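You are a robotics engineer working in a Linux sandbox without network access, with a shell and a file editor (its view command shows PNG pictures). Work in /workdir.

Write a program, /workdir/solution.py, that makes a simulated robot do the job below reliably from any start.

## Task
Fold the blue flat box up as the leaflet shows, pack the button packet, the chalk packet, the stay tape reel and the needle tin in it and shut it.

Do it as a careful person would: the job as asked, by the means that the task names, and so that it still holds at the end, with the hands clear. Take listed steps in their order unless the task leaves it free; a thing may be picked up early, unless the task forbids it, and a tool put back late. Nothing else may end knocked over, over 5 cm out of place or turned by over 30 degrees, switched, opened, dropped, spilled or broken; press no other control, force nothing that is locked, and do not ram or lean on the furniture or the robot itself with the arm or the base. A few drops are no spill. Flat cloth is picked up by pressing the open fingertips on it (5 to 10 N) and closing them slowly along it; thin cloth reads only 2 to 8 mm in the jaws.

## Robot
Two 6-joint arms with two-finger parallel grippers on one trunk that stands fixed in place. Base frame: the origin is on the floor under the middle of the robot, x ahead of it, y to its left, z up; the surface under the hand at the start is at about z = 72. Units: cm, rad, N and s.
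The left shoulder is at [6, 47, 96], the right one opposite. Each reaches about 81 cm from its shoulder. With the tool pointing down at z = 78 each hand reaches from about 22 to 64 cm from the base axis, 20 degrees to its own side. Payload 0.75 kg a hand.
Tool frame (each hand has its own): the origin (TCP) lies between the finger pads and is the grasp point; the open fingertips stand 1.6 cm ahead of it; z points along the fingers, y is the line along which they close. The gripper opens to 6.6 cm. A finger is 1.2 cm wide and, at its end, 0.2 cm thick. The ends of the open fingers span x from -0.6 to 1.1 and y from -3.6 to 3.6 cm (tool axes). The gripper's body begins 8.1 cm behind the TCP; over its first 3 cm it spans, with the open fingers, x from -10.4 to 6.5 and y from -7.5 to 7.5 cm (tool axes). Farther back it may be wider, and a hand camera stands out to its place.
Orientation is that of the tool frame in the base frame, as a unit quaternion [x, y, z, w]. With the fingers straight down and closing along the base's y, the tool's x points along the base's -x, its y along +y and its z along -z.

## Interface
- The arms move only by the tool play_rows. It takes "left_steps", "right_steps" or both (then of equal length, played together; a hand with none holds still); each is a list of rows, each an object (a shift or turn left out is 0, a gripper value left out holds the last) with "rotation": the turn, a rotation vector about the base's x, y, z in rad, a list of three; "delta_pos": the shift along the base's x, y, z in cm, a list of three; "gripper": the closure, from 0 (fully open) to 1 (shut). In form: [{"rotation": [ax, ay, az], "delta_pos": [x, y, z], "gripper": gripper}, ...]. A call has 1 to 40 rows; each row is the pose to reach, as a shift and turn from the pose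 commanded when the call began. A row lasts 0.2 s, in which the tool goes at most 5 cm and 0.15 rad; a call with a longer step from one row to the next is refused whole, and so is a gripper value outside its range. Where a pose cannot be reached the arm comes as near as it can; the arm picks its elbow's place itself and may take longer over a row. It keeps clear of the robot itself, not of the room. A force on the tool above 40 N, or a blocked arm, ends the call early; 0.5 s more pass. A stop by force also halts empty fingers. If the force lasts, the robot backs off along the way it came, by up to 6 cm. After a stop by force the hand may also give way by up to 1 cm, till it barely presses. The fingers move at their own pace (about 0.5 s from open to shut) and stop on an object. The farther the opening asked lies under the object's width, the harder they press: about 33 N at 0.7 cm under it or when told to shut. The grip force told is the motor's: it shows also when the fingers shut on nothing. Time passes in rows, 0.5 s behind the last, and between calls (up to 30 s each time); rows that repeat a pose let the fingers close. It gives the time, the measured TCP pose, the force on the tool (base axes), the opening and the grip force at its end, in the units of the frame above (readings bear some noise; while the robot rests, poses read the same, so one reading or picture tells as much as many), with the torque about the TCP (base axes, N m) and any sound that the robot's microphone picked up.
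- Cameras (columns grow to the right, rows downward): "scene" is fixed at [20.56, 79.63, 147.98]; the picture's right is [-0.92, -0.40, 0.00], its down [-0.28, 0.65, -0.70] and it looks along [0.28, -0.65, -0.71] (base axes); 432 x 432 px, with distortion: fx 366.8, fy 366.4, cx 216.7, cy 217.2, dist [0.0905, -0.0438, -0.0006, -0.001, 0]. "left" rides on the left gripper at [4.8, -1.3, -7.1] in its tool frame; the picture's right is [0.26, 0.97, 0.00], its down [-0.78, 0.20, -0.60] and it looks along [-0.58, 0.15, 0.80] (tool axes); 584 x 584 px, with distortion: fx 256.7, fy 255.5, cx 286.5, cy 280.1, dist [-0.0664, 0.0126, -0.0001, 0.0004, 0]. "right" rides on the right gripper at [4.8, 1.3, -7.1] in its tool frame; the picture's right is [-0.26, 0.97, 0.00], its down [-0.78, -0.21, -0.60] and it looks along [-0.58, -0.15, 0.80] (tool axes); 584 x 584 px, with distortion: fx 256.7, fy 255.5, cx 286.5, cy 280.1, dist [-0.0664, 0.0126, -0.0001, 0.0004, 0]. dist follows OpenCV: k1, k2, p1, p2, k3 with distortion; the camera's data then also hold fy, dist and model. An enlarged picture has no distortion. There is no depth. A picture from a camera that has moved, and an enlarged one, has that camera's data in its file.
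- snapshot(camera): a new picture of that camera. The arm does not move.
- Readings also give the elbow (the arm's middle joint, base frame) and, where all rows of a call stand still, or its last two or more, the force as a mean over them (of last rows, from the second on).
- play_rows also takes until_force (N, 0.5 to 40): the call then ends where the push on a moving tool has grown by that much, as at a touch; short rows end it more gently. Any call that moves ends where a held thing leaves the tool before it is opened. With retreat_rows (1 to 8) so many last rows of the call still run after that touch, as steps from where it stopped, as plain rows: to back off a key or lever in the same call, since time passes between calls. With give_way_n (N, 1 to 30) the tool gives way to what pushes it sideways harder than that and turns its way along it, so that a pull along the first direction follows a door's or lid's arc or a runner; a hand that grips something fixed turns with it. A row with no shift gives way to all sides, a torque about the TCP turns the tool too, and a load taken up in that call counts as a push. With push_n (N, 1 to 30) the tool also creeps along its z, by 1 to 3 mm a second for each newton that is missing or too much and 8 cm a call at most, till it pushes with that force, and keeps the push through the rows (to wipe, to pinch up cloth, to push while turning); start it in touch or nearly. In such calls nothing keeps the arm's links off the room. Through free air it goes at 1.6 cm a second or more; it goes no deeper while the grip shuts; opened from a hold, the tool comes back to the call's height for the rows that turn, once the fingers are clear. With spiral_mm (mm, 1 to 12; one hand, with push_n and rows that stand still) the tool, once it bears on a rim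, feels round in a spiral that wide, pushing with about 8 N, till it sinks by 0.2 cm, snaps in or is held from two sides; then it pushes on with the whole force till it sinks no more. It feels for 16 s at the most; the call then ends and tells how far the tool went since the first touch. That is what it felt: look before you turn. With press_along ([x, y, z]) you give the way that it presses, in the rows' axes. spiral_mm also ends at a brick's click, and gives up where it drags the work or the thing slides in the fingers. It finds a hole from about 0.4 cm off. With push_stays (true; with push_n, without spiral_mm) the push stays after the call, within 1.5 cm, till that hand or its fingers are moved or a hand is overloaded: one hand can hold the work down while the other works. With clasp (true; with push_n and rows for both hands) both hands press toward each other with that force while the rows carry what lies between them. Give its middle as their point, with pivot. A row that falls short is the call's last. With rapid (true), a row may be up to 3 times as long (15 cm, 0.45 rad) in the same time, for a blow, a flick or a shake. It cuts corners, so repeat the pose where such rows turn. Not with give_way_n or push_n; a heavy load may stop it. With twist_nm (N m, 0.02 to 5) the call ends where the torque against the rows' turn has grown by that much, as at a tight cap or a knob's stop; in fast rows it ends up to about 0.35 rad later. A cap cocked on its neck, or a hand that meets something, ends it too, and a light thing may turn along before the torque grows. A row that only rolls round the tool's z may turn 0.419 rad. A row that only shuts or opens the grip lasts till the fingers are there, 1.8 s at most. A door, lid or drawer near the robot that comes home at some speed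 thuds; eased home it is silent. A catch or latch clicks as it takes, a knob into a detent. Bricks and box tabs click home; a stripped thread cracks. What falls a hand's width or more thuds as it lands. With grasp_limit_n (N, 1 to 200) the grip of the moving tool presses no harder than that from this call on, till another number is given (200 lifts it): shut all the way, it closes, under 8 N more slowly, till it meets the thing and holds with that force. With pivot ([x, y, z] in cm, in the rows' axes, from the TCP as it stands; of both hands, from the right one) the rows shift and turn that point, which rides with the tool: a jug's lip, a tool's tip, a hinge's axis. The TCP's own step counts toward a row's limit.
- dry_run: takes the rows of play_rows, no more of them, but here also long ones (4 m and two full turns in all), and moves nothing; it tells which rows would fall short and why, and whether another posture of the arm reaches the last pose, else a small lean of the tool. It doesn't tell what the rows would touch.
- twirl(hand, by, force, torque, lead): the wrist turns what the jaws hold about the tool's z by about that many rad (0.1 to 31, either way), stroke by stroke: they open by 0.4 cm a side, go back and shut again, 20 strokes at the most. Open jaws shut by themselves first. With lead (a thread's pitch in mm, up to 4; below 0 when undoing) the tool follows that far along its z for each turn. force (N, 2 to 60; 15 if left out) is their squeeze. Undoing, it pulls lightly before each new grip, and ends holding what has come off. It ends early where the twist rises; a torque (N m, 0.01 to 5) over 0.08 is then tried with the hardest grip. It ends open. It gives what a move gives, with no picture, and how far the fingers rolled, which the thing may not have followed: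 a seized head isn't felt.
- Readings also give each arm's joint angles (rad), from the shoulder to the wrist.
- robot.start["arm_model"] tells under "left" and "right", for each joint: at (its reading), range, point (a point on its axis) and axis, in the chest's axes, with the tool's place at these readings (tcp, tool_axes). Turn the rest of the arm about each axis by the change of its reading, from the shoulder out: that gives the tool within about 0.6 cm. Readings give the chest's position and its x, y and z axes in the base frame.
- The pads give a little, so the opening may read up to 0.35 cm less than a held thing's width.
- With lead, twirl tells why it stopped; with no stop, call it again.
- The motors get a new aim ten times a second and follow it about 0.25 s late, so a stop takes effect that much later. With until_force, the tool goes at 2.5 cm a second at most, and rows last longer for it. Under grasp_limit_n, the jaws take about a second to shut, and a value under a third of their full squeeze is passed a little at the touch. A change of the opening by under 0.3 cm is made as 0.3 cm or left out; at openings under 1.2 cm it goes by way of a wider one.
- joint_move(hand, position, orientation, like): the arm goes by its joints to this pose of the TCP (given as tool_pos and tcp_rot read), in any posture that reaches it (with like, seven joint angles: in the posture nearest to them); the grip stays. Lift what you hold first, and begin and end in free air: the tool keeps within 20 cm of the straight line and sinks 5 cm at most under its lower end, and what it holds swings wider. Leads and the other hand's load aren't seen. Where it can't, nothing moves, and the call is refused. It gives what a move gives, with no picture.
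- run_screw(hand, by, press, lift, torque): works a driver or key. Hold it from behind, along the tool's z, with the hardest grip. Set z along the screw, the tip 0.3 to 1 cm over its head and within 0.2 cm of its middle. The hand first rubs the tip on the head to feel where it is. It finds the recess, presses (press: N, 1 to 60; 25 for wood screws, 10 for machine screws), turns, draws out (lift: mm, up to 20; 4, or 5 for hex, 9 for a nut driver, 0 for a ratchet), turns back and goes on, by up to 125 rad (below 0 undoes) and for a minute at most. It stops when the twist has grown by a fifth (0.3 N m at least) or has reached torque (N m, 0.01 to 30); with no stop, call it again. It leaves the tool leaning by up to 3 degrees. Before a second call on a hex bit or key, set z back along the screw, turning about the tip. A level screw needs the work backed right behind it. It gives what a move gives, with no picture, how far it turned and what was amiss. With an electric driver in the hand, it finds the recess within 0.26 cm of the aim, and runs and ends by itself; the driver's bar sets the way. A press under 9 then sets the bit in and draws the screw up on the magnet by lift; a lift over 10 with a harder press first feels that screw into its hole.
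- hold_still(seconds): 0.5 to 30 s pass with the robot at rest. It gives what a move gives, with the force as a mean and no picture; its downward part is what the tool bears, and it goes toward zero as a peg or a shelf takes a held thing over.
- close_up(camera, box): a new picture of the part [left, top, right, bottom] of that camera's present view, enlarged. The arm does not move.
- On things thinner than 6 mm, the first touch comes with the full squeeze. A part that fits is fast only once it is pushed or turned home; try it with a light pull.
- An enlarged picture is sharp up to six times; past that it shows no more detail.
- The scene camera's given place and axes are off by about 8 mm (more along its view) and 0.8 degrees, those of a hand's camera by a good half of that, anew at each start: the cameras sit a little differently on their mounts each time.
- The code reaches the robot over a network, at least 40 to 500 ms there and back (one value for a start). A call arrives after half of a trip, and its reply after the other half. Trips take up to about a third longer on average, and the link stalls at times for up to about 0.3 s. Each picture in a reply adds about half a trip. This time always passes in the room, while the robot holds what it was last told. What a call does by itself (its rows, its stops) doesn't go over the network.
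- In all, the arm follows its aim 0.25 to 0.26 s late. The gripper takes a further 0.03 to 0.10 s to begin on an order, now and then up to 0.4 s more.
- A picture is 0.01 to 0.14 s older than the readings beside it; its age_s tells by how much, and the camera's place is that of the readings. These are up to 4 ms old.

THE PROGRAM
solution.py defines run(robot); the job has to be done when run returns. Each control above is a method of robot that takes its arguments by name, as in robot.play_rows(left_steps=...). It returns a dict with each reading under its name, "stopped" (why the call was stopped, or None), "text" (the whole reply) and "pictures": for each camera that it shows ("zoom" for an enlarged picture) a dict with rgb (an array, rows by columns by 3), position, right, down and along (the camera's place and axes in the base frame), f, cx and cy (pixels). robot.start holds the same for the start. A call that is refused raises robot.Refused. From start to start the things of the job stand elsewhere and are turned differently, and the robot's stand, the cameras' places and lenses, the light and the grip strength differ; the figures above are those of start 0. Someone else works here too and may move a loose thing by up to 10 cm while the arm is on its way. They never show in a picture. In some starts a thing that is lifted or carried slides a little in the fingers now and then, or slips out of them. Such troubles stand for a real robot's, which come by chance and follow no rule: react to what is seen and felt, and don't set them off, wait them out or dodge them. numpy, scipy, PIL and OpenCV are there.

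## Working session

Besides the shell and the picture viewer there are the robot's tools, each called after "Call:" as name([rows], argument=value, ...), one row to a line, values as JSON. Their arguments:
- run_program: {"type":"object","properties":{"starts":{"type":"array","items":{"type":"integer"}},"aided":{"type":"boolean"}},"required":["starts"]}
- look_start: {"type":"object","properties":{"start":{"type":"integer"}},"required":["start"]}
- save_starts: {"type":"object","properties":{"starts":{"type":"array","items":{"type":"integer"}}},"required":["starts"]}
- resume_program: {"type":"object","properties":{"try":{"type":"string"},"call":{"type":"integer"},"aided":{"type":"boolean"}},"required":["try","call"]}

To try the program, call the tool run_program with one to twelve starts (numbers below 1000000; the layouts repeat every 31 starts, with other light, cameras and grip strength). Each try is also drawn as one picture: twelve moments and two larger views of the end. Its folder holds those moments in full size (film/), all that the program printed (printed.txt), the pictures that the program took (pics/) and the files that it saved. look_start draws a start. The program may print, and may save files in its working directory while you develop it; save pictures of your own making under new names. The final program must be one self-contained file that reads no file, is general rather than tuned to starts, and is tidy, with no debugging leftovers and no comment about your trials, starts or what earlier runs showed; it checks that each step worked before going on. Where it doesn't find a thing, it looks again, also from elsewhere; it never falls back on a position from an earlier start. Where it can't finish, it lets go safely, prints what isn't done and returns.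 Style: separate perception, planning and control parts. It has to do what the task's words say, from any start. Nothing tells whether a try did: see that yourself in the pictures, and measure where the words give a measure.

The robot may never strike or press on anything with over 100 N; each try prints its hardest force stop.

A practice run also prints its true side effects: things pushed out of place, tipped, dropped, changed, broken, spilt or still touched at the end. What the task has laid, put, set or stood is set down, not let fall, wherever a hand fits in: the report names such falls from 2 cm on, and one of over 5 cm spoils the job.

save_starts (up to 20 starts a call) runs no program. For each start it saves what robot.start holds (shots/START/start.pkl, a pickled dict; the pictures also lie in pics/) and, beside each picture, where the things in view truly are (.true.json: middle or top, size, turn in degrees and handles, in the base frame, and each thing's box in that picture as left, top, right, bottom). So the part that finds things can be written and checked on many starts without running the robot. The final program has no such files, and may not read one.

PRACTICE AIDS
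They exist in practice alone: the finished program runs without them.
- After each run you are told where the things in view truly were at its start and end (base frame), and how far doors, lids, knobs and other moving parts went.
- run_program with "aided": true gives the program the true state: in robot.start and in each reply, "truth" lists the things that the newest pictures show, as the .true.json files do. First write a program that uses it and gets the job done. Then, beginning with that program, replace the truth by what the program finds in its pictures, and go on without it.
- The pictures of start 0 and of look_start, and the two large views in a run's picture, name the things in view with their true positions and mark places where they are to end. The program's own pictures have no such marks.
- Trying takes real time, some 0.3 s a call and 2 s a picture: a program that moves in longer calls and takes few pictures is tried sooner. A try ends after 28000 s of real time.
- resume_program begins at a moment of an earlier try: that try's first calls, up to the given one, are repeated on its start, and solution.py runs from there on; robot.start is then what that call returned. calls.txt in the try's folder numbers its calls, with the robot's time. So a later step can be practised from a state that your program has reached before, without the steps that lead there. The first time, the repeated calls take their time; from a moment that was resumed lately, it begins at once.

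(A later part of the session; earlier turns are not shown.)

```bash
cd /workdir && wc -l src/*.py dev/dev.py && cat src/a_base.py src/b_carton.py src/c_robot.py
```

```text
  111 src/a_base.py
   98 src/b_carton.py
   93 src/c_robot.py
  165 src/d_vision.py
  125 src/e_tracker.py
  129 src/f_search.py
   51 src/g_table.py
  140 src/h_reach.py
  110 src/i_sites.py
  377 src/j_moves.py
  132 src/k_arm.py
  145 src/m_bench.py
  177 src/n_folder.py
  106 dev/dev.py
 1959 total
import copy
from collections import Counter

import cv2
import numpy as np
from scipy.spatial.transform import Rotation


class Trouble(Exception):
    """A step did not work out."""


# ---------------------------------------------------------------- geometry

EX, EY, EZ = np.eye(3)


def unit(v):
    v = np.asarray(v, float)
    return v / np.linalg.norm(v)


def turn(rotvec):
    return cv2.Rodrigues(np.asarray(rotvec, float))[0]


def turn_deg(axis, degrees):
    return turn(unit(axis) * np.radians(degrees))


def rotvec_of(matrix):
    return Rotation.from_matrix(matrix).as_rotvec()


def sind(degrees):
    return np.sin(np.radians(degrees))


def cosd(degrees):
    return np.cos(np.radians(degrees))


def wrap_deg(degrees):
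    return (degrees + 180.0) % 360.0 - 180.0


def axes_from(z, y):
    """The frame with this z whose y is as near as may be to the given one."""
    z = unit(z)
    y = unit(np.asarray(y, float) - z * np.dot(y, z))
    return np.column_stack([np.cross(y, z), y, z])


class Pose:
    """A rigid placement: position p and axes R."""

    def __init__(self, p=(0, 0, 0), R=None):
        self.p = np.array(p, float)
        self.R = np.eye(3) if R is None else np.array(R, float)

    def __matmul__(self, other):
        return Pose(self.p + self.R @ other.p, self.R @ other.R)

    def __call__(self, points):
        return np.asarray(points, float) @ self.R.T + self.p

    def inverse(self):
        return Pose(-self.R.T @ self.p, self.R.T)

    def shifted(self, shift):
        return Pose(self.p + shift, self.R)

    def toward(self, other, share):
        spin = turn(share * rotvec_of(other.R @ self.R.T))
        return Pose(self.p + share * (other.p - self.p), spin @ self.R)

    @property
    def yaw(self):
        return np.degrees(np.arctan2(self.R[1, 0], self.R[0, 0]))

    @staticmethod
    def about(point, rotvec):
        R = turn(rotvec)
        return Pose(point - R @ point, R)


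def anticlockwise(polygon):
    polygon = np.array(polygon, float)
    return polygon if cv2.contourArea(np.float32(polygon), True) > 0 else polygon[::-1]


def inside_polygon(points, polygon):
    """Which of the 2D points lie in the convex, counter-clockwise polygon, as depth inside it."""
    along = np.roll(polygon, -1, 0) - polygon
    inward = np.column_stack([-along[:, 1], along[:, 0]]) / np.linalg.norm(along, axis=1)[:, None]
    return (points @ inward.T - (polygon * inward).sum(1)).min(1)


def pose_gap(a, b):
    """Distance in cm, with a degree of turn counting as a millimetre."""
    return float(np.hypot(np.linalg.norm(a.p - b.p), 0.1 * np.degrees(np.linalg.norm(rotvec_of(a.R @ b.R.T)))))


def densified(poses, step, turn_step=None):
    """The way through the poses, less the first, in steps of at most so many cm and a matching turn."""
    path = []
    for a, b in zip(poses, poses[1:]):
        angle = np.linalg.norm(rotvec_of(a.R @ b.R.T))
        count = int(max(np.linalg.norm(b.p - a.p) / step, angle / (turn_step or min(0.12, 0.12 * step)))) + 1
        path += [a.toward(b, share) for share in np.arange(1, count + 1) / count]
    return path


# ---------------------------------------------------------------- the carton's design

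TABLE_Z = 72.0
CARD = 0.3


class Panel:
    """One stiff piece of the blank, in the blank's flat coordinates (x across, y toward the lid)."""

    def __init__(self, parent, hinge, out, outline):
        self.parent = parent
        self.hinge = np.array([*hinge, 0.0])
        self.out = np.array([*out, 0.0])
        self.axis = np.cross(self.out, EZ)
        self.outline = anticlockwise(outline)
        self.length = float((self.outline @ self.out[:2]).max() - self.hinge @ self.out)


def mirrored(points, sign):
    return [(sign * x, y) for x, y in points]


def both_halves(points):
    return list(points) + mirrored(points, -1)[::-1]


def design_panels():
    panels = {
        "floor": Panel(None, (0, 0), (0, 1), both_halves([(9.15, -7.4), (9.15, 7.4)])),
        "front wall": Panel("floor", (0, -7.4), (0, -1), both_halves([(9.2, -12.1), (9.2, -7.4)])),
        "wall top": Panel("front wall", (0, -12.1), (0, -1), both_halves([(8.8, -12.8), (8.8, -12.1)])),
        "inner wall": Panel("wall top", (0, -12.8), (0, -1), both_halves([(8.55, -17.27), (8.83, -12.8)])),
        "back wall": Panel("floor", (0, 7.4), (0, 1), both_halves([(9.15, 7.4), (9.15, 12.1)])),
        "lid": Panel("back wall", (0, 12.1), (0, 1), both_halves([(8.75, 12.1), (8.75, 25.85)])),
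        "lid flap": Panel("lid", (0, 25.85), (0, 1), both_halves([(8.2, 25.85), (7.15, 29.85)])),
    }
    for name, s in (("left", -1), ("right", 1)):
        panels[name + " side"] = Panel("floor", (s * 9.15, 0), (s, 0), mirrored(
            [(9.15, -7.05), (13.85, -7.05), (13.85, 7.05), (9.15, 7.05)], s))
        panels[name + " front ear"] = Panel(name + " side", (s * 11.55, -7.05), (0, -1), mirrored(
            [(9.45, -7.05), (9.45, -13.05), (12.7, -13.05), (13.7, -11.0), (13.7, -7.05)], s))
        panels[name + " back ear"] = Panel(name + " side", (s * 11.55, 7.05), (0, 1), mirrored(
            [(9.5, 7.05), (13.7, 7.05), (13.7, 10.5), (12.7, 12.45), (9.5, 12.45)], s))
        panels[name + " lid wing"] = Panel("lid", (s * 8.7, 20.3), (s, 0), mirrored(
            [(8.7, 12.7), (9.4, 12.8), (10.2, 13.3), (11.0, 14.2), (11.8, 15.4), (12.6, 17.0),
             (12.6, 23.7), (8.7, 25.2)], s))
    return panels


PANELS = design_panels()
FOLDS = [name for name in PANELS if name != "floor"]
TAB_SPAN = (3.2, 6.85)
SLOTS = [np.array(mirrored([(3.2, -6.95), (6.85, -6.95), (6.85, -6.5), (3.2, -6.5)], s)) for s in (-1, 1)]


def lineage(name):
    """The creases between the floor and this panel."""
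    return [] if name == "floor" else lineage(PANELS[name].parent) + [name]


def hinge_frame(name, along=0.0):
    """In flat coordinates: origin on the crease, x out over the panel, z out of its inner face."""
    panel = PANELS[name]
    return Pose(panel.hinge + along * panel.axis, np.column_stack([panel.out, -panel.axis, EZ]))


class Carton:
    """Where the carton is (pose of its floor's mid-plane) and how far each crease is folded."""

    def __init__(self, pose, angles=None):
        self.pose = pose
        self.angles = {name: 0.0 for name in FOLDS}
        self.angles.update(angles or {})

    @staticmethod
    def on_table(x, y, yaw, angles=None):
        return Carton(Pose([x, y, TABLE_Z + CARD / 2], turn_deg(EZ, yaw)), angles)

    def changed(self, angles=None, pose=None):
        return Carton(pose or self.pose, {**self.angles, **(angles or {})})

    def placements(self):
        """For each panel, the pose that takes its flat coordinates to the base frame."""
        placed = {"floor": self.pose}
        for name in FOLDS:
            panel = PANELS[name]
            placed[name] = placed[panel.parent] @ Pose.about(panel.hinge, panel.axis * np.radians(self.angles[name]))
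        return placed

    def crease(self, name, along=0.0):
        """The crease's frame in the base frame, as it rides on the parent panel."""
        return self.placements()[PANELS[name].parent] @ hinge_frame(name, along)

    def corners(self):
        placed = self.placements()
        return {name: placed[name](np.pad(PANELS[name].outline, ((0, 0), (0, 1)))) for name in PANELS}


# ---------------------------------------------------------------- the robot's design

JOINTS = [0, 1, 3, 4, 5, 6]
JOINT_STIFFNESS = np.array([45.0, 265.0, 227.0, 30.0, 45.0, 10.0])
ROW_SHIFT, ROW_TURN = 4.8, 0.145
FULL_OPENING = 6.6
TIP_X, TIP_Z = 0.3, 1.6
FINGER_SECTIONS = [(TIP_Z, -0.2, 0.8, 0.2), (-2.5, -1.1, 1.9, 1.7), (-6.6, -1.8, 3.2, 3.3)]


def finger_corners(opening, side):
    """Corners of one wedge-shaped finger in the tool frame, from the tip back."""
    return np.array([[x, side * (opening / 2 + out), z] for z, low, high, thick in FINGER_SECTIONS
                     for x, out in ((high, 0), (low, 0), (low, thick), (high, thick))])


def spin(axis, angles):
    """Turns about the y (1) or z (2) axis for an array of angles."""
    a, b = (axis + 1) % 3, (axis + 2) % 3
    R = np.zeros(np.shape(angles) + (3, 3))
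    R[..., axis, axis] = 1
    R[..., a, a] = R[..., b, b] = np.cos(angles)
    R[..., b, a] = np.sin(angles)
    R[..., a, b] = -R[..., b, a]
    return R


class Linkage:
    """An arm with a swivel, two pitch joints and a roll-pitch-roll wrist."""

    def __init__(self, model, chest):
        points, at = np.array(model["point"])[JOINTS], np.array(model["at"])[JOINTS]
        self.low, self.high = np.array(model["range"])[JOINTS].T
        self.sense = np.sign(model["axis"][0][2])
        self.shoulder = points[1] + chest
        self.upper = (spin(2, self.sense * at[0]) @ spin(1, at[1])).T @ (points[2] - points[1]) * [1, 0, 1]
        self.fore = np.linalg.norm(points[4] - points[2])
        self.hand = np.linalg.norm(model["tcp"] - points[4])

    def chain(self, q):
        """The tool's pose, with a point on each joint's axis and that axis."""
        R, point, points, axes = np.eye(3), self.shoulder, [], []
        links = [0 * EZ, self.upper, self.fore * EZ, 0 * EZ, 0 * EZ, self.hand * EZ]
        for angle, axis, link in zip(q, self.sense * np.outer([1, 0, 0, 1, 0, 1], EZ) + np.outer(
                [0, 1, 1, 0, 1, 0], EY), links):
            points.append(point)
            axes.append(R @ axis)
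            R = R @ turn(axis * angle)
            point = point + R @ link
        return Pose(point, R), np.array(points), np.array(axes)

    def tool(self, q):
        return self.chain(q)[0]

    def solve(self, p, R):
        """Joint angles for arrays of poses (elbow up, wrist bent forward) and the spare reach in cm."""
        span = p - self.hand * R[..., 2] - self.shoulder
        far, upper = np.linalg.norm(span, axis=-1), np.linalg.norm(self.upper)
        bearing = np.arctan2(span[..., 1], span[..., 0])
        slope = np.arctan2(np.hypot(span[..., 0], span[..., 1]), span[..., 2])
        rise = np.arccos(np.clip((upper ** 2 + far ** 2 - self.fore ** 2) / (2 * upper * far), -1, 1))
        fall = np.arccos(np.clip((self.fore ** 2 + far ** 2 - upper ** 2) / (2 * self.fore * far), -1, 1))
        pitch = slope - rise - np.arctan2(self.upper[0], self.upper[2])
        M = np.swapaxes(spin(2, bearing) @ spin(1, slope + fall), -1, -2) @ R
        q = np.stack([self.sense * bearing, pitch, slope + fall - pitch,
                      self.sense * np.arctan2(M[..., 1, 2], M[..., 0, 2]),
                      np.arccos(np.clip(M[..., 2, 2], -1, 1)),
                      self.sense * np.arctan2(M[..., 2, 1], -M[..., 2, 0])], -1)
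        return q, upper + self.fore - far

    @staticmethod
    def flipped(q):
        """The other wrist posture for the same pose."""
        q = q * [1, 1, 1, 1, -1, 1] + [0, 0, 0, np.pi, 0, np.pi]
        return (q + np.pi) % (2 * np.pi) - np.pi

    def nearest(self, q, like):
        """Of the postures equal to q, the one nearest to like; rolls may come out past their limits."""
        options = [like + (option - like + np.pi) % (2 * np.pi) - np.pi for option in (q, self.flipped(q))]
        first = np.abs(options[0] - like).sum(-1) <= np.abs(options[1] - like).sum(-1)
        return np.where(first[..., None], *options)

    def track(self, p, R, start):
        """Joint angles along paths (second last axis of p), carried on from the start posture."""
        q, spare = self.solve(p, R)
        for step in range(q.shape[-2]):
            q[..., step, :] = start = self.nearest(q[..., step, :], start)
        return q, spare

    def slack(self, q):
        return np.minimum(q - self.low, self.high - q).min(-1)
```

```bash
cd /workdir && cat src/j_moves.py
```

```text
# ---------------------------------------------------------------- planning: the folding moves

FLIPS = (1, -1)
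LOWEST_PINCH, RAISED = 43.0, 33.0
SIDES, EARS, WINGS = ([name for name in FOLDS if name.endswith(kind)] for kind in ("side", "ear", "wing"))
LOCKED = {name: 90.0 for name in lineage("inner wall") + SIDES + [ear for ear in EARS if "front" in ear]}


def is_rolled(carton):
    return sum(carton.angles[name] for name in lineage("inner wall")) > 235


def rest_after(peak, held=False):
    """The angle to which a crease springs back; it keeps more of a fold that is held for a while."""
    return max(0.0, (0.66 if held else 0.57) * (peak - 13))


def between(a, b, share):
    return Carton(a.pose.toward(b.pose, share),
                  {name: a.angles[name] + share * (b.angles[name] - a.angles[name]) for name in FOLDS})


def morph(*cartons, step=6.0):
    """States that lead through the given ones, at most so many degrees apart."""
    states = [cartons[0]]
    for a, b in zip(cartons, cartons[1:]):
        change = max([abs(a.angles[name] - b.angles[name]) for name in FOLDS] + [6 * pose_gap(a.pose, b.pose)])
        states += [between(a, b, share) for share in np.linspace(0, 1, int(change / step) + 2)[1:]]
    return states


class Hold:
    """A pinch on a panel: the point of its rim, the way in from there, how deep, and any extra thickness."""

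    def __init__(self, panel, rim, inward, depth, thickness=0.0):
        self.panel, self.depth, self.thickness = panel, depth, thickness
        self.rim, self.inward = np.array([*rim, thickness / 2]), unit([*inward, 0.0])

    def pose(self, carton, flip):
        return carton.placements()[self.panel] @ tool_at(self.rim + self.depth * self.inward, self.inward, flip * EZ)

    def point(self, carton):
        return carton.placements()[self.panel](self.rim)


def end_hold(name, depth):
    panel = PANELS[name]
    return Hold(name, (panel.hinge + panel.length * panel.out)[:2], -panel.out[:2], depth)


def ear_hold(name):
    panel = PANELS[name]
    side = np.sign(panel.hinge[0])
    return Hold(name, (side * 13.7, panel.hinge[1] + 3.4 * panel.out[1]), (-side, 0), 2.0)


def wall_hold(depth):
    return Hold("front wall", (0, -12.1), (0, 1), depth, thickness=0.7)


class Leg:
    """A stretch of a pinched move: its states, the force to bear down with, and a press and a pause at its end."""

    def __init__(self, states, bear=None, lift=None, stage=5, press=None, pause=0.0):
        self.states, self.bear, self.lift, self.stage, self.press, self.pause = states, bear, lift, stage, press, pause


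def pinch_way(carton, hold, flip, legs, beyond=(), **details):
    """Pinch the panel and lead it along the legs; one that lies lower than they begin is scooped up first."""
    states = [state for leg in legs for state in leg.states]
    first = hold.pose(states[0], flip)
    slant = np.linalg.norm(rotvec_of(first.R @ hold.pose(carton, flip).R.T))
    scoop = hold.depth * np.tan(slant) if slant > 0.1 else 0.0
    opening = 2.0 + hold.thickness + scoop
    aside = flip * first.R[:, 1] * (opening / 2 - 0.65 if scoop else 0.0)
    entry = first.shifted(hold.point(carton) - hold.point(states[0]) + aside)
    poses = [entry] + [hold.pose(state, flip) for state in states] + [pose for pose, _ in beyond]
    return Way(poses, [carton] + states + [state for _, state in beyond], hold.depth + 3, hold=hold, flip=flip,
               legs=legs, opening=opening, scoops=scoop > 0, **details)


def pry_pose(crease, inset, lean, opening, flip, lift=0.0):
    """One fingertip stands on the parent panel by the crease, the other by the rim of the panel to be raised."""
    across, up = np.array([cosd(lean), 0, sind(lean)]), np.array([-sind(lean), 0, cosd(lean)])
    return crease @ tool_at(np.array([-inset, 0, CARD / 2 + lift]) + across * opening / 2, -up, flip * across)


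def pry_course(length, inset, angle, leans):
    """The panel's angle and the fingers' opening at each lean, if its rim does not slip on the finger."""
    angles = np.arange(angle, 140.0, 0.5)
    span = np.array([inset + length * cosd(angles), length * sind(angles) - CARD / 2])
    seat = span[:, 0] @ [-sind(leans[0]), cosd(leans[0])]
    openings = np.sqrt(np.maximum((span ** 2).sum(0) - seat ** 2, 0.01))
    needed = np.maximum.accumulate(np.degrees(np.arctan2(span[1], span[0]) - np.arctan2(seat, openings)))
    return np.interp(leans, needed, angles), np.interp(leans, needed, openings)


def pry_ways(carton, name):
    """Clamp the panel's rim against a finger that holds its parent down, and lean the hand over that finger."""
    crease, angle, length = carton.crease(name), carton.angles[name], PANELS[name].length
    inset = 0.8 if angle < 8 else min(2.0, 5.9 - length * cosd(angle))
    ways = []
    for last, cost in ((45, 0.0), (34, 0.3)):
        leans = np.linspace(-np.degrees(CARD / (inset + length * cosd(angle))), last, 7)
        angles, openings = pry_course(length, inset, angle, leans)
        ways += [Way([pry_pose(crease, inset, *key, flip) for key in zip(leans, openings)],
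                     [carton.changed({name: reached}) for reached in angles], cost=cost, name=name, crease=crease,
                     inset=inset, flip=flip, leans=leans, openings=openings) for flip in FLIPS]
    return ways


def entries(name, angle):
    """Angles at which a pinch may take a panel that lies at this one, each with its deepest hold and its cost."""
    length = PANELS[name].length
    options = [(max(angle, LOWEST_PINCH), 0.0)] + [(angle + slant, slant ** 2 / 4000) for slant in (22, 38)
                                                   if angle + slant < 92]
    return [(end_hold(name, min(length - 1.4, (length * sind(angle) - 0.75) / sind(entry))), entry, cost)
            for entry, cost in options]


def bend_ways(carton, name, peak, pause=0.0):
    """Pinch a panel at its far rim and fold it to the peak, the table taking the load."""
    top = carton.changed({name: peak})
    rest = carton.changed({name: max(carton.angles[name], rest_after(peak, pause > 0), LOWEST_PINCH)})
    return [pinch_way(carton, hold, flip, [Leg(morph(carton.changed({name: entry}), top), bear=6, pause=pause),
                                           Leg(morph(top, rest), bear=5, stage=20)], cost=cost)
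            for hold, entry, cost in entries(name, carton.angles[name]) for flip in FLIPS]


def ear_ways(carton, name, peak=156.0):
    """Twist an ear in; its side is leant out meanwhile, so that the carton digs in rather than turns along."""
    side, angle = PANELS[name].parent, carton.angles[name]
    leant = carton.changed({side: 66.0, name: angle + 15})
    top = leant.changed({name: peak})
    legs = [Leg(morph(carton, leant, top), bear=6, pause=15.0),
            Leg(morph(top, carton.changed({name: rest_after(peak - 10, True)})), bear=4, stage=20)]
    return [pinch_way(carton, ear_hold(name), flip, legs) for flip in FLIPS]


def pitched(carton, wall, angle):
    """The tray tipped over a wall's crease, with that wall flat on the table."""
    crease = carton.crease(wall)
    return carton.changed({wall: angle}, Pose.about(crease.p, crease.R[:, 1] * np.radians(angle)) @ carton.pose)


def propped(carton, pitch, slope):
    """The tray tipped forward and raised, standing on the far end of its sloping front flaps."""
    crease = carton.crease("front wall")
    length = sum(PANELS[name].length for name in lineage("inner wall"))
    hinge = crease([length * (1 - cosd(slope)), 0, length * sind(slope)])
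    tipped = Pose(hinge - crease.p) @ Pose.about(crease.p, crease.R[:, 1] * np.radians(pitch))
    return carton.changed({"front wall": pitch - slope}, tipped @ carton.pose)


def front_wall_ways(carton, peak=88.0):
    """Hold a side, stand the tray on the end of its front flaps and press it down, which folds the front wall up."""
    angle = carton.angles["front wall"]
    rise = [propped(carton, *key) for key in np.linspace((0, -angle), (45 + angle, 45), 9)]
    keys = np.vstack([np.linspace((45 + angle, 45), (peak - 6, 32), 8), np.linspace((peak - 6, 32), (peak, 0), 7)[1:]])
    rest = rest_after(peak + 4, True)
    back = [pitched(carton, "front wall", pitch) for pitch in np.linspace(peak, rest, 5)]
    legs = [Leg(rise, stage=8), Leg([propped(carton, *key) for key in keys], stage=3, press=18, pause=10.0),
            Leg(back + [state.changed({"front wall": rest}) for state in (
                pitched(carton, "front wall", pitch) for pitch in np.linspace(rest, 0, 8)[1:])], lift=0.3, stage=20)]
    ways = []
    for name, side in (("left side", -1), ("right side", 1)):
        for slant in (35, 45):
            inward, depth = np.array([-side * cosd(slant), -sind(slant)]), 2.0 / cosd(slant)
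            hold = Hold(name, np.array([side * 11.85, -5.9]) - depth * inward, inward, depth)
            ways += [pinch_way(carton, hold, flip, legs) for flip in FLIPS]
    return ways


def back_wall_ways(carton, peak=92.0):
    """Hold the double wall and tip the tray up over the back wall, which stays on the table."""
    rest = rest_after(peak, True)
    rise = [pitched(carton, "back wall", pitch).changed({"back wall": max(pitch, carton.angles["back wall"])})
            for pitch in np.linspace(0, peak, 17)]
    back = [pitched(carton, "back wall", pitch).changed({"back wall": max(pitch, rest)})
            for pitch in np.linspace(peak, 0, 14)]
    legs = [Leg(rise[:4], stage=3), Leg(rise[3:], bear=14, stage=2, pause=25.0), Leg(back, lift=0.3, stage=20)]
    return [pinch_way(carton, wall_hold(3.2), flip, legs) for flip in FLIPS]


def fork_pose(crease, flip, finger, point, elevation, opening):
    """The outer (1) or inner (-1) fingertip is at the point (outward, up) of a section across the crease."""
    across = np.array([sind(elevation), 0, cosd(elevation)])
    middle = np.array([point[0], 0, point[1]]) - finger * across * opening / 2
    return crease @ tool_at(middle, [cosd(elevation), 0, -sind(elevation)], -flip * across)


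def rolled_front(carton, total):
    """The upright front wall with its inner wall turned so far from lying flat."""
    top = np.interp(total, [90, 160, 200, 240, 270], [0, 35, 55, 75, 90])
    return carton.changed({"front wall": 90.0, "wall top": top, "inner wall": total - 90 - top})


def on_inner_wall(total, out):
    """The point (outward, up) on the rolled inner wall's upper face, so far from its crease."""
    carton = rolled_front(Carton(Pose()), total)
    point = carton.placements()["inner wall"](PANELS["inner wall"].hinge + [0, -out, -CARD / 2])
    return carton.crease("front wall").inverse()(point)[[0, 2]]


# The pinch is eased into a push: finger at work, turn of the inner wall, place on it, tool's elevation, opening.
ROLL_KEYS = [(1, 163, 2.9, 17, 0.3), (1, 181, 2.9, 20, 1.6), (1, 185, 2.9, 45, 2.2), (1, 187, 2.9, 70, 2.3),
             (1, 190, 2.9, 97, 2.3), (1, 190, 2.9, 97, 0.0), (-1, 190, 3.1, 72, 0.0), (-1, 190, 3.1, 72, 2.6),
             (-1, 192, 3.1, 76, 5.4), (-1, 213, 3.1, 85, 4.4), (-1, 235, 3.1, 90, 2.9), (-1, 255, 3.4, 90, 1.8)]


def roll_ways(carton):
    """Pinch the inner wall, lead it over the ears, then push it down with one finger while the other backs the wall."""
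    def front(wall, fold):
        names = lineage("inner wall")
        return carton.changed({name: max(carton.angles[name], to) for name, to in zip(names, (wall, fold, fold))})

    crease, over = carton.crease("front wall"), rolled_front(carton, ROLL_KEYS[0][1])
    legs = [Leg(morph(carton, front(66, 18)), lift=0.0, stage=8, press=9),
            Leg(morph(front(66, 18), front(86, 26), over), stage=3, press=14)]
    ways = []
    for flip in FLIPS:
        keys = [(finger, on_inner_wall(total, out), elevation, opening)
                for finger, total, out, elevation, opening in ROLL_KEYS]
        beyond = [(fork_pose(crease, flip, *key), rolled_front(carton, row[1])) for key, row in zip(keys, ROLL_KEYS)]
        ways.append(pinch_way(carton, end_hold("inner wall", 1.6), flip, legs, beyond, keys=keys, crease=crease))
    return ways


def squeeze_ways(carton):
    """Straddle the double wall low down."""
    crease = carton.crease("front wall")
    return [Way([fork_pose(crease, flip, 1, (CARD / 2, 0.8), 90, 1.0)], [carton], 6.5, flip=flip, crease=crease)
            for flip in FLIPS]


def wall_top_ways(carton):
    """Stand both fingertips on the top of the double wall."""
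    crease = carton.crease("front wall")
    return [Way([crease @ tool_at(np.array([-0.55, 0, 5.5]), -EZ, flip * EY)], [carton], 4.0) for flip in FLIPS]


def slid(carton, goal, about_yaw):
    """The carton's poses on the way to the goal, turning by about so much."""
    middle = rim_points(carton).mean(0)
    travel = (goal @ carton.pose.inverse())(middle) - middle
    yaw = about_yaw + wrap_deg(goal.yaw - carton.pose.yaw - about_yaw)
    shares = np.linspace(0, 1, int(max(abs(yaw) / 6, np.linalg.norm(travel) / 1.5)) + 2)
    return [Pose(shift, R) @ carton.pose for R, shift in zip(*slide(carton, travel, yaw, shares))]


def carry_ways(carton, goal, yaw):
    """Slide the carton to the goal, holding it by the double wall or a raised side."""
    grips = [entry for name in SIDES if carton.angles[name] > RAISED for entry in entries(name, carton.angles[name])]
    if is_rolled(carton):
        grips = [(wall_hold(2.5), carton.angles["front wall"], -0.2)] + grips
    poses, ways = slid(carton, goal, yaw), []
    for hold, entry, cost in grips:
        low, upright = {hold.panel: entry}, {hold.panel: entry if entry > 72 else 85.0}
        legs = [Leg(morph(carton.changed(low), carton.changed(upright)), stage=20),
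                Leg([carton.changed(upright, pose) for pose in poses], lift=0.3, stage=40),
                Leg(morph(carton.changed(upright, goal), carton.changed(low, goal)), lift=0.15, stage=20)]
        ways += [pinch_way(carton, hold, flip, legs, cost=cost, carrying=hold.pose(legs[1].states[0], flip))
                 for flip in FLIPS]
    return ways


def drag_ways(carton, goal, yaw):
    """Slide the blank to the goal, without turning it, by pressing on its floor."""
    poses = slid(carton, goal, yaw)
    tools = [tool_at(EZ * CARD / 2, -EZ, across) for across in (EX, -EX, EY, -EY)]
    return [Way([pose @ tool for pose in poses], [carton.changed(pose=pose) for pose in poses],
                carrying=carton.pose @ tool) for tool in tools]


# ---------------------------------------------------------------- planning: the leaflet's steps

class Move:
    """One handling of the carton: the skill that does it, how to plan it, and the folds that it should leave."""

    def __init__(self, skill, name, plan, outcome, goal=None):
        self.skill, self.name, self.plan, self.outcome, self.goal = skill, name, plan, outcome, goal
        self.key = (skill, name)


def flap_moves(carton, tries, name, wanted, peak):
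    """What a flap needs next; each try that falls short makes a little less do."""
    angle = carton.angles[name]
    if angle < RAISED:
        return [Move("pry", name, lambda c: pry_ways(c, name), {name: 20 if angle < 8 else 42})]
    if angle < wanted - 3 * tries["pinch", name]:
        return [Move("pinch", name, lambda c: bend_ways(c, name, peak, 30.0), {name: rest_after(peak, True)})]
    return []


def due_moves(carton, tries, locked):
    """The moves, in any order, that the first unfinished step of the folding calls for."""
    angles = carton.angles
    if not is_rolled(carton):
        sides = [move for name in SIDES for move in flap_moves(carton, tries, name, 82, 141)]
        ears = [Move("pinch", name, lambda c, name=name: ear_ways(c, name), {name: 88}) for name in EARS
                if angles[name] < (86 if "back" in name else 78) - 3 * tries["pinch", name]]
        if angles["front wall"] < 30 and sides + ears:
            return sides or ears
        if angles["front wall"] < 36:
            return [Move("pinch", "front wall", front_wall_ways, {"front wall": 46})]
        return [Move("roll", "inner wall", roll_ways, LOCKED)]
    if not locked and tries["press", "wall top"] > tries["squeeze", "inner wall"]:
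        return [Move("squeeze", "inner wall", squeeze_ways, LOCKED)]
    if not locked:
        return [Move("press", "wall top", wall_top_ways, LOCKED)]
    flaps = [move for name in WINGS for move in flap_moves(carton, tries, name, 84, 141)]
    flaps += flap_moves(carton, tries, "lid flap", 55, 110)
    if flaps and angles["back wall"] < 20:
        return flaps
    if angles["back wall"] < 45 - 5 * tries["pinch", "back wall"]:
        return [Move("pinch", "back wall", back_wall_ways, {"back wall": 52})]
    return []


def foreseen(carton, tries, locked, first, count):
    """The first move and those likely to follow it, each with the carton as it will find it."""
    sequence, tries, move = [], tries.copy(), first
    while move and len(sequence) < count:
        sequence.append((move, carton))
        carton, locked = carton.changed(move.outcome), locked or move.skill == "press"
        tries[move.key] += 1
        due = due_moves(carton, tries, locked)
        move = min(due, key=lambda other: other.name != move.name, default=None)
    return sequence


def site_scores(sites, linkage, sequences):
    """Scores each site by how many moves of some sequence, from the first on, it suits."""
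    scores = np.zeros(len(sites.yaws))
    for sequence in sequences:
        ease, score = np.ones(len(scores)), np.zeros(len(scores))
        for index, (move, carton) in enumerate(sequence):
            ease = np.minimum(ease, sites.ease(move.plan(carton), linkage, ease > 0.1))
            score += np.clip(ease / 0.5, 0, 1) * (1.0 if index else 3.0)
        scores = np.maximum(scores, score)
    return scores


def relocation(carton, room, linkage, start, rate):
    """The move that takes the carton to the site that is rated best, or on the way there; None if there is none."""
    for skill, plan, sites in (("pinch", carry_ways, Sites(carton, room)), ("drag", drag_ways, Sites(carton, room, [0]))):
        tools = [way.carrying for way in plan(carton, carton.pose, 0) if easiest([way], linkage, room, start)[2] > 0]
        scores = rate(sites) if tools and len(sites.yaws) else np.zeros(1)
        if scores.max() < 0.5:
            continue
        best = np.argmax(scores - 0.005 * sites.distances())
        nearness = -0.01 * sites.distances(sites.travels[best], sites.yaws[best])
        merits = np.where(scores > 0.5, scores - 0.005 * sites.distances(), nearness)
        access = sites.access(tools, linkage)
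        merits = np.where(access > 0.1, merits + np.minimum(access, 0.4), -np.inf)
        for index in np.argsort(-merits)[:8]:
            goal, yaw = sites.pose(index), sites.yaws[index]
            if access[index] > 0.1 and easiest(plan(carton, goal, yaw), linkage, room, start)[2] > 0.05:
                return Move(skill, "floor", lambda c: plan(c, goal, yaw), {}, goal)
    return None


def next_move(carton, tries, locked, room, linkage, start):
    """The due move that is easiest where the carton lies, else a relocation; None when all folding is done."""
    due = due_moves(carton, tries, locked)
    if not due:
        return None
    eases = [easiest(move.plan(carton), linkage, room, start)[2] for move in due]
    move = next((move for move, ease in zip(due, eases) if ease > 0.2), None)
    if move is None:
        sequences = [foreseen(carton, tries, locked, first, 7) for first in due[:2]]
        move = relocation(carton, room, linkage, start, lambda sites: site_scores(sites, linkage, sequences))
    if move is None and max(eases) < 0:
        raise Trouble(f"there is no room to work on the {due[0].name}")
    return move or due[np.argmax(eases)]
```

```bash
cd /workdir && cat src/k_arm.py src/m_bench.py
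```

```text
# ---------------------------------------------------------------- control: the arms

class Body:
    """The link to the robot, with its latest readings."""

    def __init__(self, robot):
        self.robot, self.readings, self.clicks = robot, dict(robot.start), 0

    def call(self, control, **arguments):
        try:
            reply = getattr(self.robot, control)(**arguments)
        except self.robot.Refused as refusal:
            raise Trouble(f"{control} was refused: {refusal}") from None
        self.readings.update(reply)
        self.clicks += sum(line.count("click") for line in reply["text"].splitlines() if line.startswith("heard"))
        return reply

    def joints(self, hand):
        return np.array(self.readings[hand + "_joint angles"])[JOINTS]

    def read_pose(self, hand):
        return Pose(self.readings[hand + "_tool_pos"],
                    Rotation.from_quat(self.readings[hand + "_tcp_rot"]).as_matrix())

    def picture(self, camera, data):
        return Picture(camera, data, None if camera == "scene" else self.joints(camera))


class Arm:
    """One arm, driven in true poses: the tracker's joint offsets are taken out of every command."""

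    def __init__(self, body, tracker, hand):
        self.body, self.tracker, self.hand = body, tracker, hand
        self.linkage = tracker.linkages[hand]

    @property
    def joints(self):
        return self.body.joints(self.hand) + self.tracker.offsets(self.hand)

    @property
    def pose(self):
        as_read = self.linkage.tool(self.body.joints(self.hand))
        return self.linkage.tool(self.joints) @ as_read.inverse() @ self.body.read_pose(self.hand)

    @property
    def opening(self):
        return self.body.readings[self.hand + "_grip_width"]

    @property
    def force(self):
        return np.array(self.body.readings[self.hand + "_wrist_force"])

    @property
    def torque(self):
        return np.array(self.body.readings[self.hand + "_wrist_torque"])

    def fingertip(self, side):
        return self.pose([TIP_X, side * self.opening / 2, TIP_Z])

    def play(self, poses, openings=None, **options):
        """Pass through the poses, one to a row, starting from where the tool is; False if stopped early."""
        joints, _ = self.linkage.track(np.array([pose.p for pose in poses]), np.array([pose.R for pose in poses]),
                                       self.joints)
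        anchor = last = self.body.read_pose(self.hand)
        aims = []
        for q, opening in zip(joints, np.broadcast_to(np.nan if openings is None else openings, len(poses))):
            aim = self.linkage.tool(q - self.tracker.offsets(self.hand))
            aims += [(pose, opening) for pose in densified([last, aim], ROW_SHIFT, ROW_TURN)]
            last = aim
        for first in range(0, len(aims), 40):
            rows = []
            for aim, opening in aims[first:first + 40]:
                rows.append({"delta_pos": (aim.p - anchor.p).tolist(),
                             "rotation": rotvec_of(aim.R @ anchor.R.T).tolist()})
                if np.isfinite(opening):
                    rows[-1]["gripper"] = float(np.clip(1 - opening / FULL_OPENING, 0, 1))
            if self.body.call("play_rows", **{self.hand + "_steps": rows}, **options)["stopped"]:
                return False
            anchor = aim
        return True

    def glide(self, *poses, step=2.0, opening=None, rest=1, **options):
        """Go straight from pose to pose, at most step cm to a row."""
        path = densified([self.pose, *poses], step)
        return self.play(path + path[-1:] * rest, opening, **options)

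    def settle(self, pose, within=0.12, tries=4):
        """Take out what the soft joints leave of a move."""
        for _ in range(tries):
            if pose_gap(self.pose, pose) < within:
                break
            self.glide(pose)

    def loaded(self, force):
        """The pose to command so that the tool, held where it is, pushes with this much more force."""
        tool, points, axes = self.linkage.chain(self.joints)
        torques = np.cross(axes, tool.p - points) @ np.asarray(force) / 100
        return self.linkage.tool(self.joints + torques / JOINT_STIFFNESS) @ tool.inverse() @ self.pose

    def press(self, force, within=2.5):
        """Bear down on what the tool touches till it pushes back with this force; False if it does not."""
        for _ in range(6):
            missing = force - self.force
            if np.linalg.norm(missing) < within:
                return True
            self.play([self.loaded(-0.8 * missing) if self.force[2] > 7 else self.pose.shifted(-0.25 * EZ)] * 2)
        return False

    def unload(self):
        self.play([self.loaded(self.force)] * 2)

    def wait(self, seconds):
        self.body.call("hold_still", seconds=seconds)

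    def grip(self, opening, **options):
        return self.play([self.pose], opening, **options)

    def swing(self, joints):
        """Go through free air to a posture."""
        as_read = joints - self.tracker.offsets(self.hand)
        pose = self.linkage.tool(as_read)
        reply = self.body.call("joint_move", hand=self.hand, position=pose.p.tolist(),
                               orientation=Rotation.from_matrix(pose.R).as_quat().tolist(),
                               like=np.insert(as_read, 2, 0.0).tolist())
        return not reply["stopped"]

    def snapshot(self):
        picture = self.body.picture(self.hand, self.body.call("snapshot", camera=self.hand)["pictures"][self.hand])
        picture.hide_fingers(self.tracker.mount(self.hand), self.opening, 6)
        return picture


# ---------------------------------------------------------------- control: looking and getting about

PARKED = {"left": (28.0, 52.0, 104.0), "right": (28.0, -42.0, 104.0)}


class Bench:
    """The two arms at the table, with all that is known of it."""

    def __init__(self, robot):
        self.body = body = Body(robot)
        self.first = {name: body.picture(name, data) for name, data in robot.start["pictures"].items()}
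        hands = ("left", "right")
        chest = np.array(robot.start["chest position"])
        self.tracker = Tracker({hand: Linkage(robot.start["arm_model"][hand], chest) for hand in hands},
                               {hand: body.read_pose(hand).inverse() @ self.first[hand].pose for hand in hands})
        self.arms = {hand: Arm(body, self.tracker, hand) for hand in hands}
        self.left, self.right = self.arms.values()
        self.room, self.board = Room(), None
        for hand in hands:
            self.first[hand].hide_fingers(self.tracker.mount(hand), FULL_OPENING, 20)

    @property
    def carton(self):
        return self.tracker.carton

    def swing_is_clear(self, arm, start, end):
        poses = [arm.linkage.tool(q) for q in np.linspace(start, end, 14)[1:-1]]
        p, R = stacked(poses)
        lowest = (p[:, None] + np.einsum("nij,mj->nmi", R, HAND_POINTS))[..., 2].min()
        floor = min(ceiling(self.carton), arm.linkage.tool(start).p[2], arm.linkage.tool(end).p[2]) - 1.0
        return self.room.clearance(p, R).min() > 1 and min(p[:, 2].min(), lowest + 2) > floor

    def travel(self, arm, joints):
        """Take the hand through free air to a posture, higher up if the straight swing is not clear."""
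        start = arm.joints
        route = [joints]
        for rise in (0.2, 0.4, 0.6):
            if all(self.swing_is_clear(arm, a, b) for a, b in zip([start] + route, route)):
                break
            route = [(start + joints) / 2 - [0, rise, 0, 0, 0, 0], joints]
        for posture in route:
            if not arm.swing(posture):
                raise Trouble("the arm met something on its way")

    def park(self, arm):
        self.travel(arm, arm.linkage.solve(np.array(PARKED[arm.hand]), axes_from(-EZ, EY))[0])

    def leave(self, arm, back):
        """Draw the fingers back along themselves, then rise over the carton and open them."""
        drawn = arm.pose.shifted(-back * arm.pose.R[:, 2])
        arm.glide(drawn, rest=0)
        arm.glide(drawn.shifted(EZ * max(0.5, ceiling(self.carton) + 1 - drawn.p[2])), opening=FULL_OPENING,
                  rest=2, grasp_limit_n=200)

    def scene_picture(self, points=None, margin=30):
        """A picture from the fixed camera, enlarged to show just these points if any are given."""
        if points is None:
            return self.body.picture("scene", self.body.call("snapshot", camera="scene")["pictures"]["scene"])
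        whole = self.first["scene"]
        pixels = whole.project(points, self.tracker.camera(whole)[0])
        size = min(np.ptp(pixels, axis=0).max() + margin, whole.size.min() - 1)
        corner = np.clip((pixels.min(0) + pixels.max(0) - size) / 2, 0, whole.size - 1 - size)
        reply = self.body.call("close_up", camera="scene", box=[int(v) for v in (*corner, *(corner + size))])
        return self.body.picture("scene", reply["pictures"]["zoom"])

    def tour(self, arm, target, count):
        """Pictures of the target out of several postures, which also show where the fingertips are."""
        pictures = []
        for posture in calibration_postures(arm.linkage, self.room, self.tracker.mount(arm.hand), target,
                                            arm.joints, count):
            self.travel(arm, posture)
            pictures.append(arm.snapshot())
        self.tracker.fit_fingertips(arm.hand, pictures)
        for picture in pictures:
            picture.hide_fingers(self.tracker.mount(arm.hand), FULL_OPENING, 6)
        return pictures

    def survey(self):
        """Find the flat blank, learn the left arm's errors on it, and map the free table round it."""
        self.park(self.right)
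        self.park(self.left)
        overviews = [self.first["scene"], self.first["left"], self.scene_picture(), self.left.snapshot()]
        guesses = blank_guesses(self.tracker, overviews)
        if not guesses:
            raise Trouble("the flat box was not found")
        self.tracker.carton = guesses[0]
        pictures = self.tour(self.left, self.carton.pose([0, 3, 0]), 7)
        self.park(self.left)
        pictures.append(self.scene_picture(rim_points(self.carton)))
        if fit_blank(self.tracker, pictures) < 0.5:
            raise Trouble("the flat box was not made out")
        bare = bare_table(self.tracker, overviews + pictures)
        self.room.learn(bare, self.carton)
        self.board = find_board(self.tracker, overviews + pictures, bare)
        if self.board:
            self.room.lower(self.board(rectangle(BOARD_SIDE + 7, BOARD_SIDE + 7)), 3.0)

    def look(self, arm, cartons, shift, yaw, folds):
        """Find the carton anew. It should be like the first of the cartons, within these cm and degrees."""
        priors = [self.tracker.expecting(carton, shift, yaw, folds) for carton in cartons]
        self.tracker.adopt(priors[0])
        loose = [name for name in FOLDS if self.tracker.doubt(name) > 4]
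        pictures = []
        for count in range(1, 6):
            eyes = [picture.pose.p for picture in pictures]
            posture = telling_view(self.tracker, self.room, arm.hand, self.first[arm.hand], arm.joints, loose, eyes)
            if posture is not None:
                self.travel(arm, posture)
                pictures.append(arm.snapshot())
            if posture is None or count == 3:
                pictures.append(self.scene_picture(rim_points(self.carton), 90))
                priors += [prior.expecting(prior.carton, 6, 25, {name: 20 for name in loose}) for prior in priors]
            if count > 1:
                self.tracker.adopt(max((follow_carton(prior, pictures) for prior in priors),
                                       key=lambda trial: rim_share(trial, pictures)))
                if is_convincing(self.tracker, pictures, loose):
                    return
        if rim_share(self.tracker, pictures) < 0.4:
            raise Trouble("the box was lost from sight")

    def glance(self, arm):
        """Whether the carton still lies where it did, by a picture that also sharpens its place."""
        pictures = [arm.snapshot()]
        hits, total = self.tracker.agreement(pictures)
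        found = follow_carton(self.tracker.expecting(self.carton, 3, 10, {}), pictures)
        moved = pose_gap(found.carton.pose, self.carton.pose) > 0.6 and found.agreement(pictures)[0] > 1.2 * hits + 8
        if moved or hits < 0.3 * total - 10:
            return False
        self.tracker.adopt(self.tracker.expecting(self.carton, 0.1, 0.3, {}))
        self.tracker.fit(pictures, (5, 4, 3))
        return True

    def reach(self, arm, plan):
        """Bring the open hand over the start of the best way that the plan gives; None if the carton has moved."""
        index, posture, ease = easiest(plan(self.carton), arm.linkage, self.room, arm.joints)
        if ease < -0.05:
            raise Trouble("the box lies out of reach")
        self.travel(arm, posture)
        if not self.glance(arm):
            self.look(arm, [self.carton], 5, 20, {})
            return None
        ways = plan(self.carton)
        return ways[min(index, len(ways) - 1)]
```

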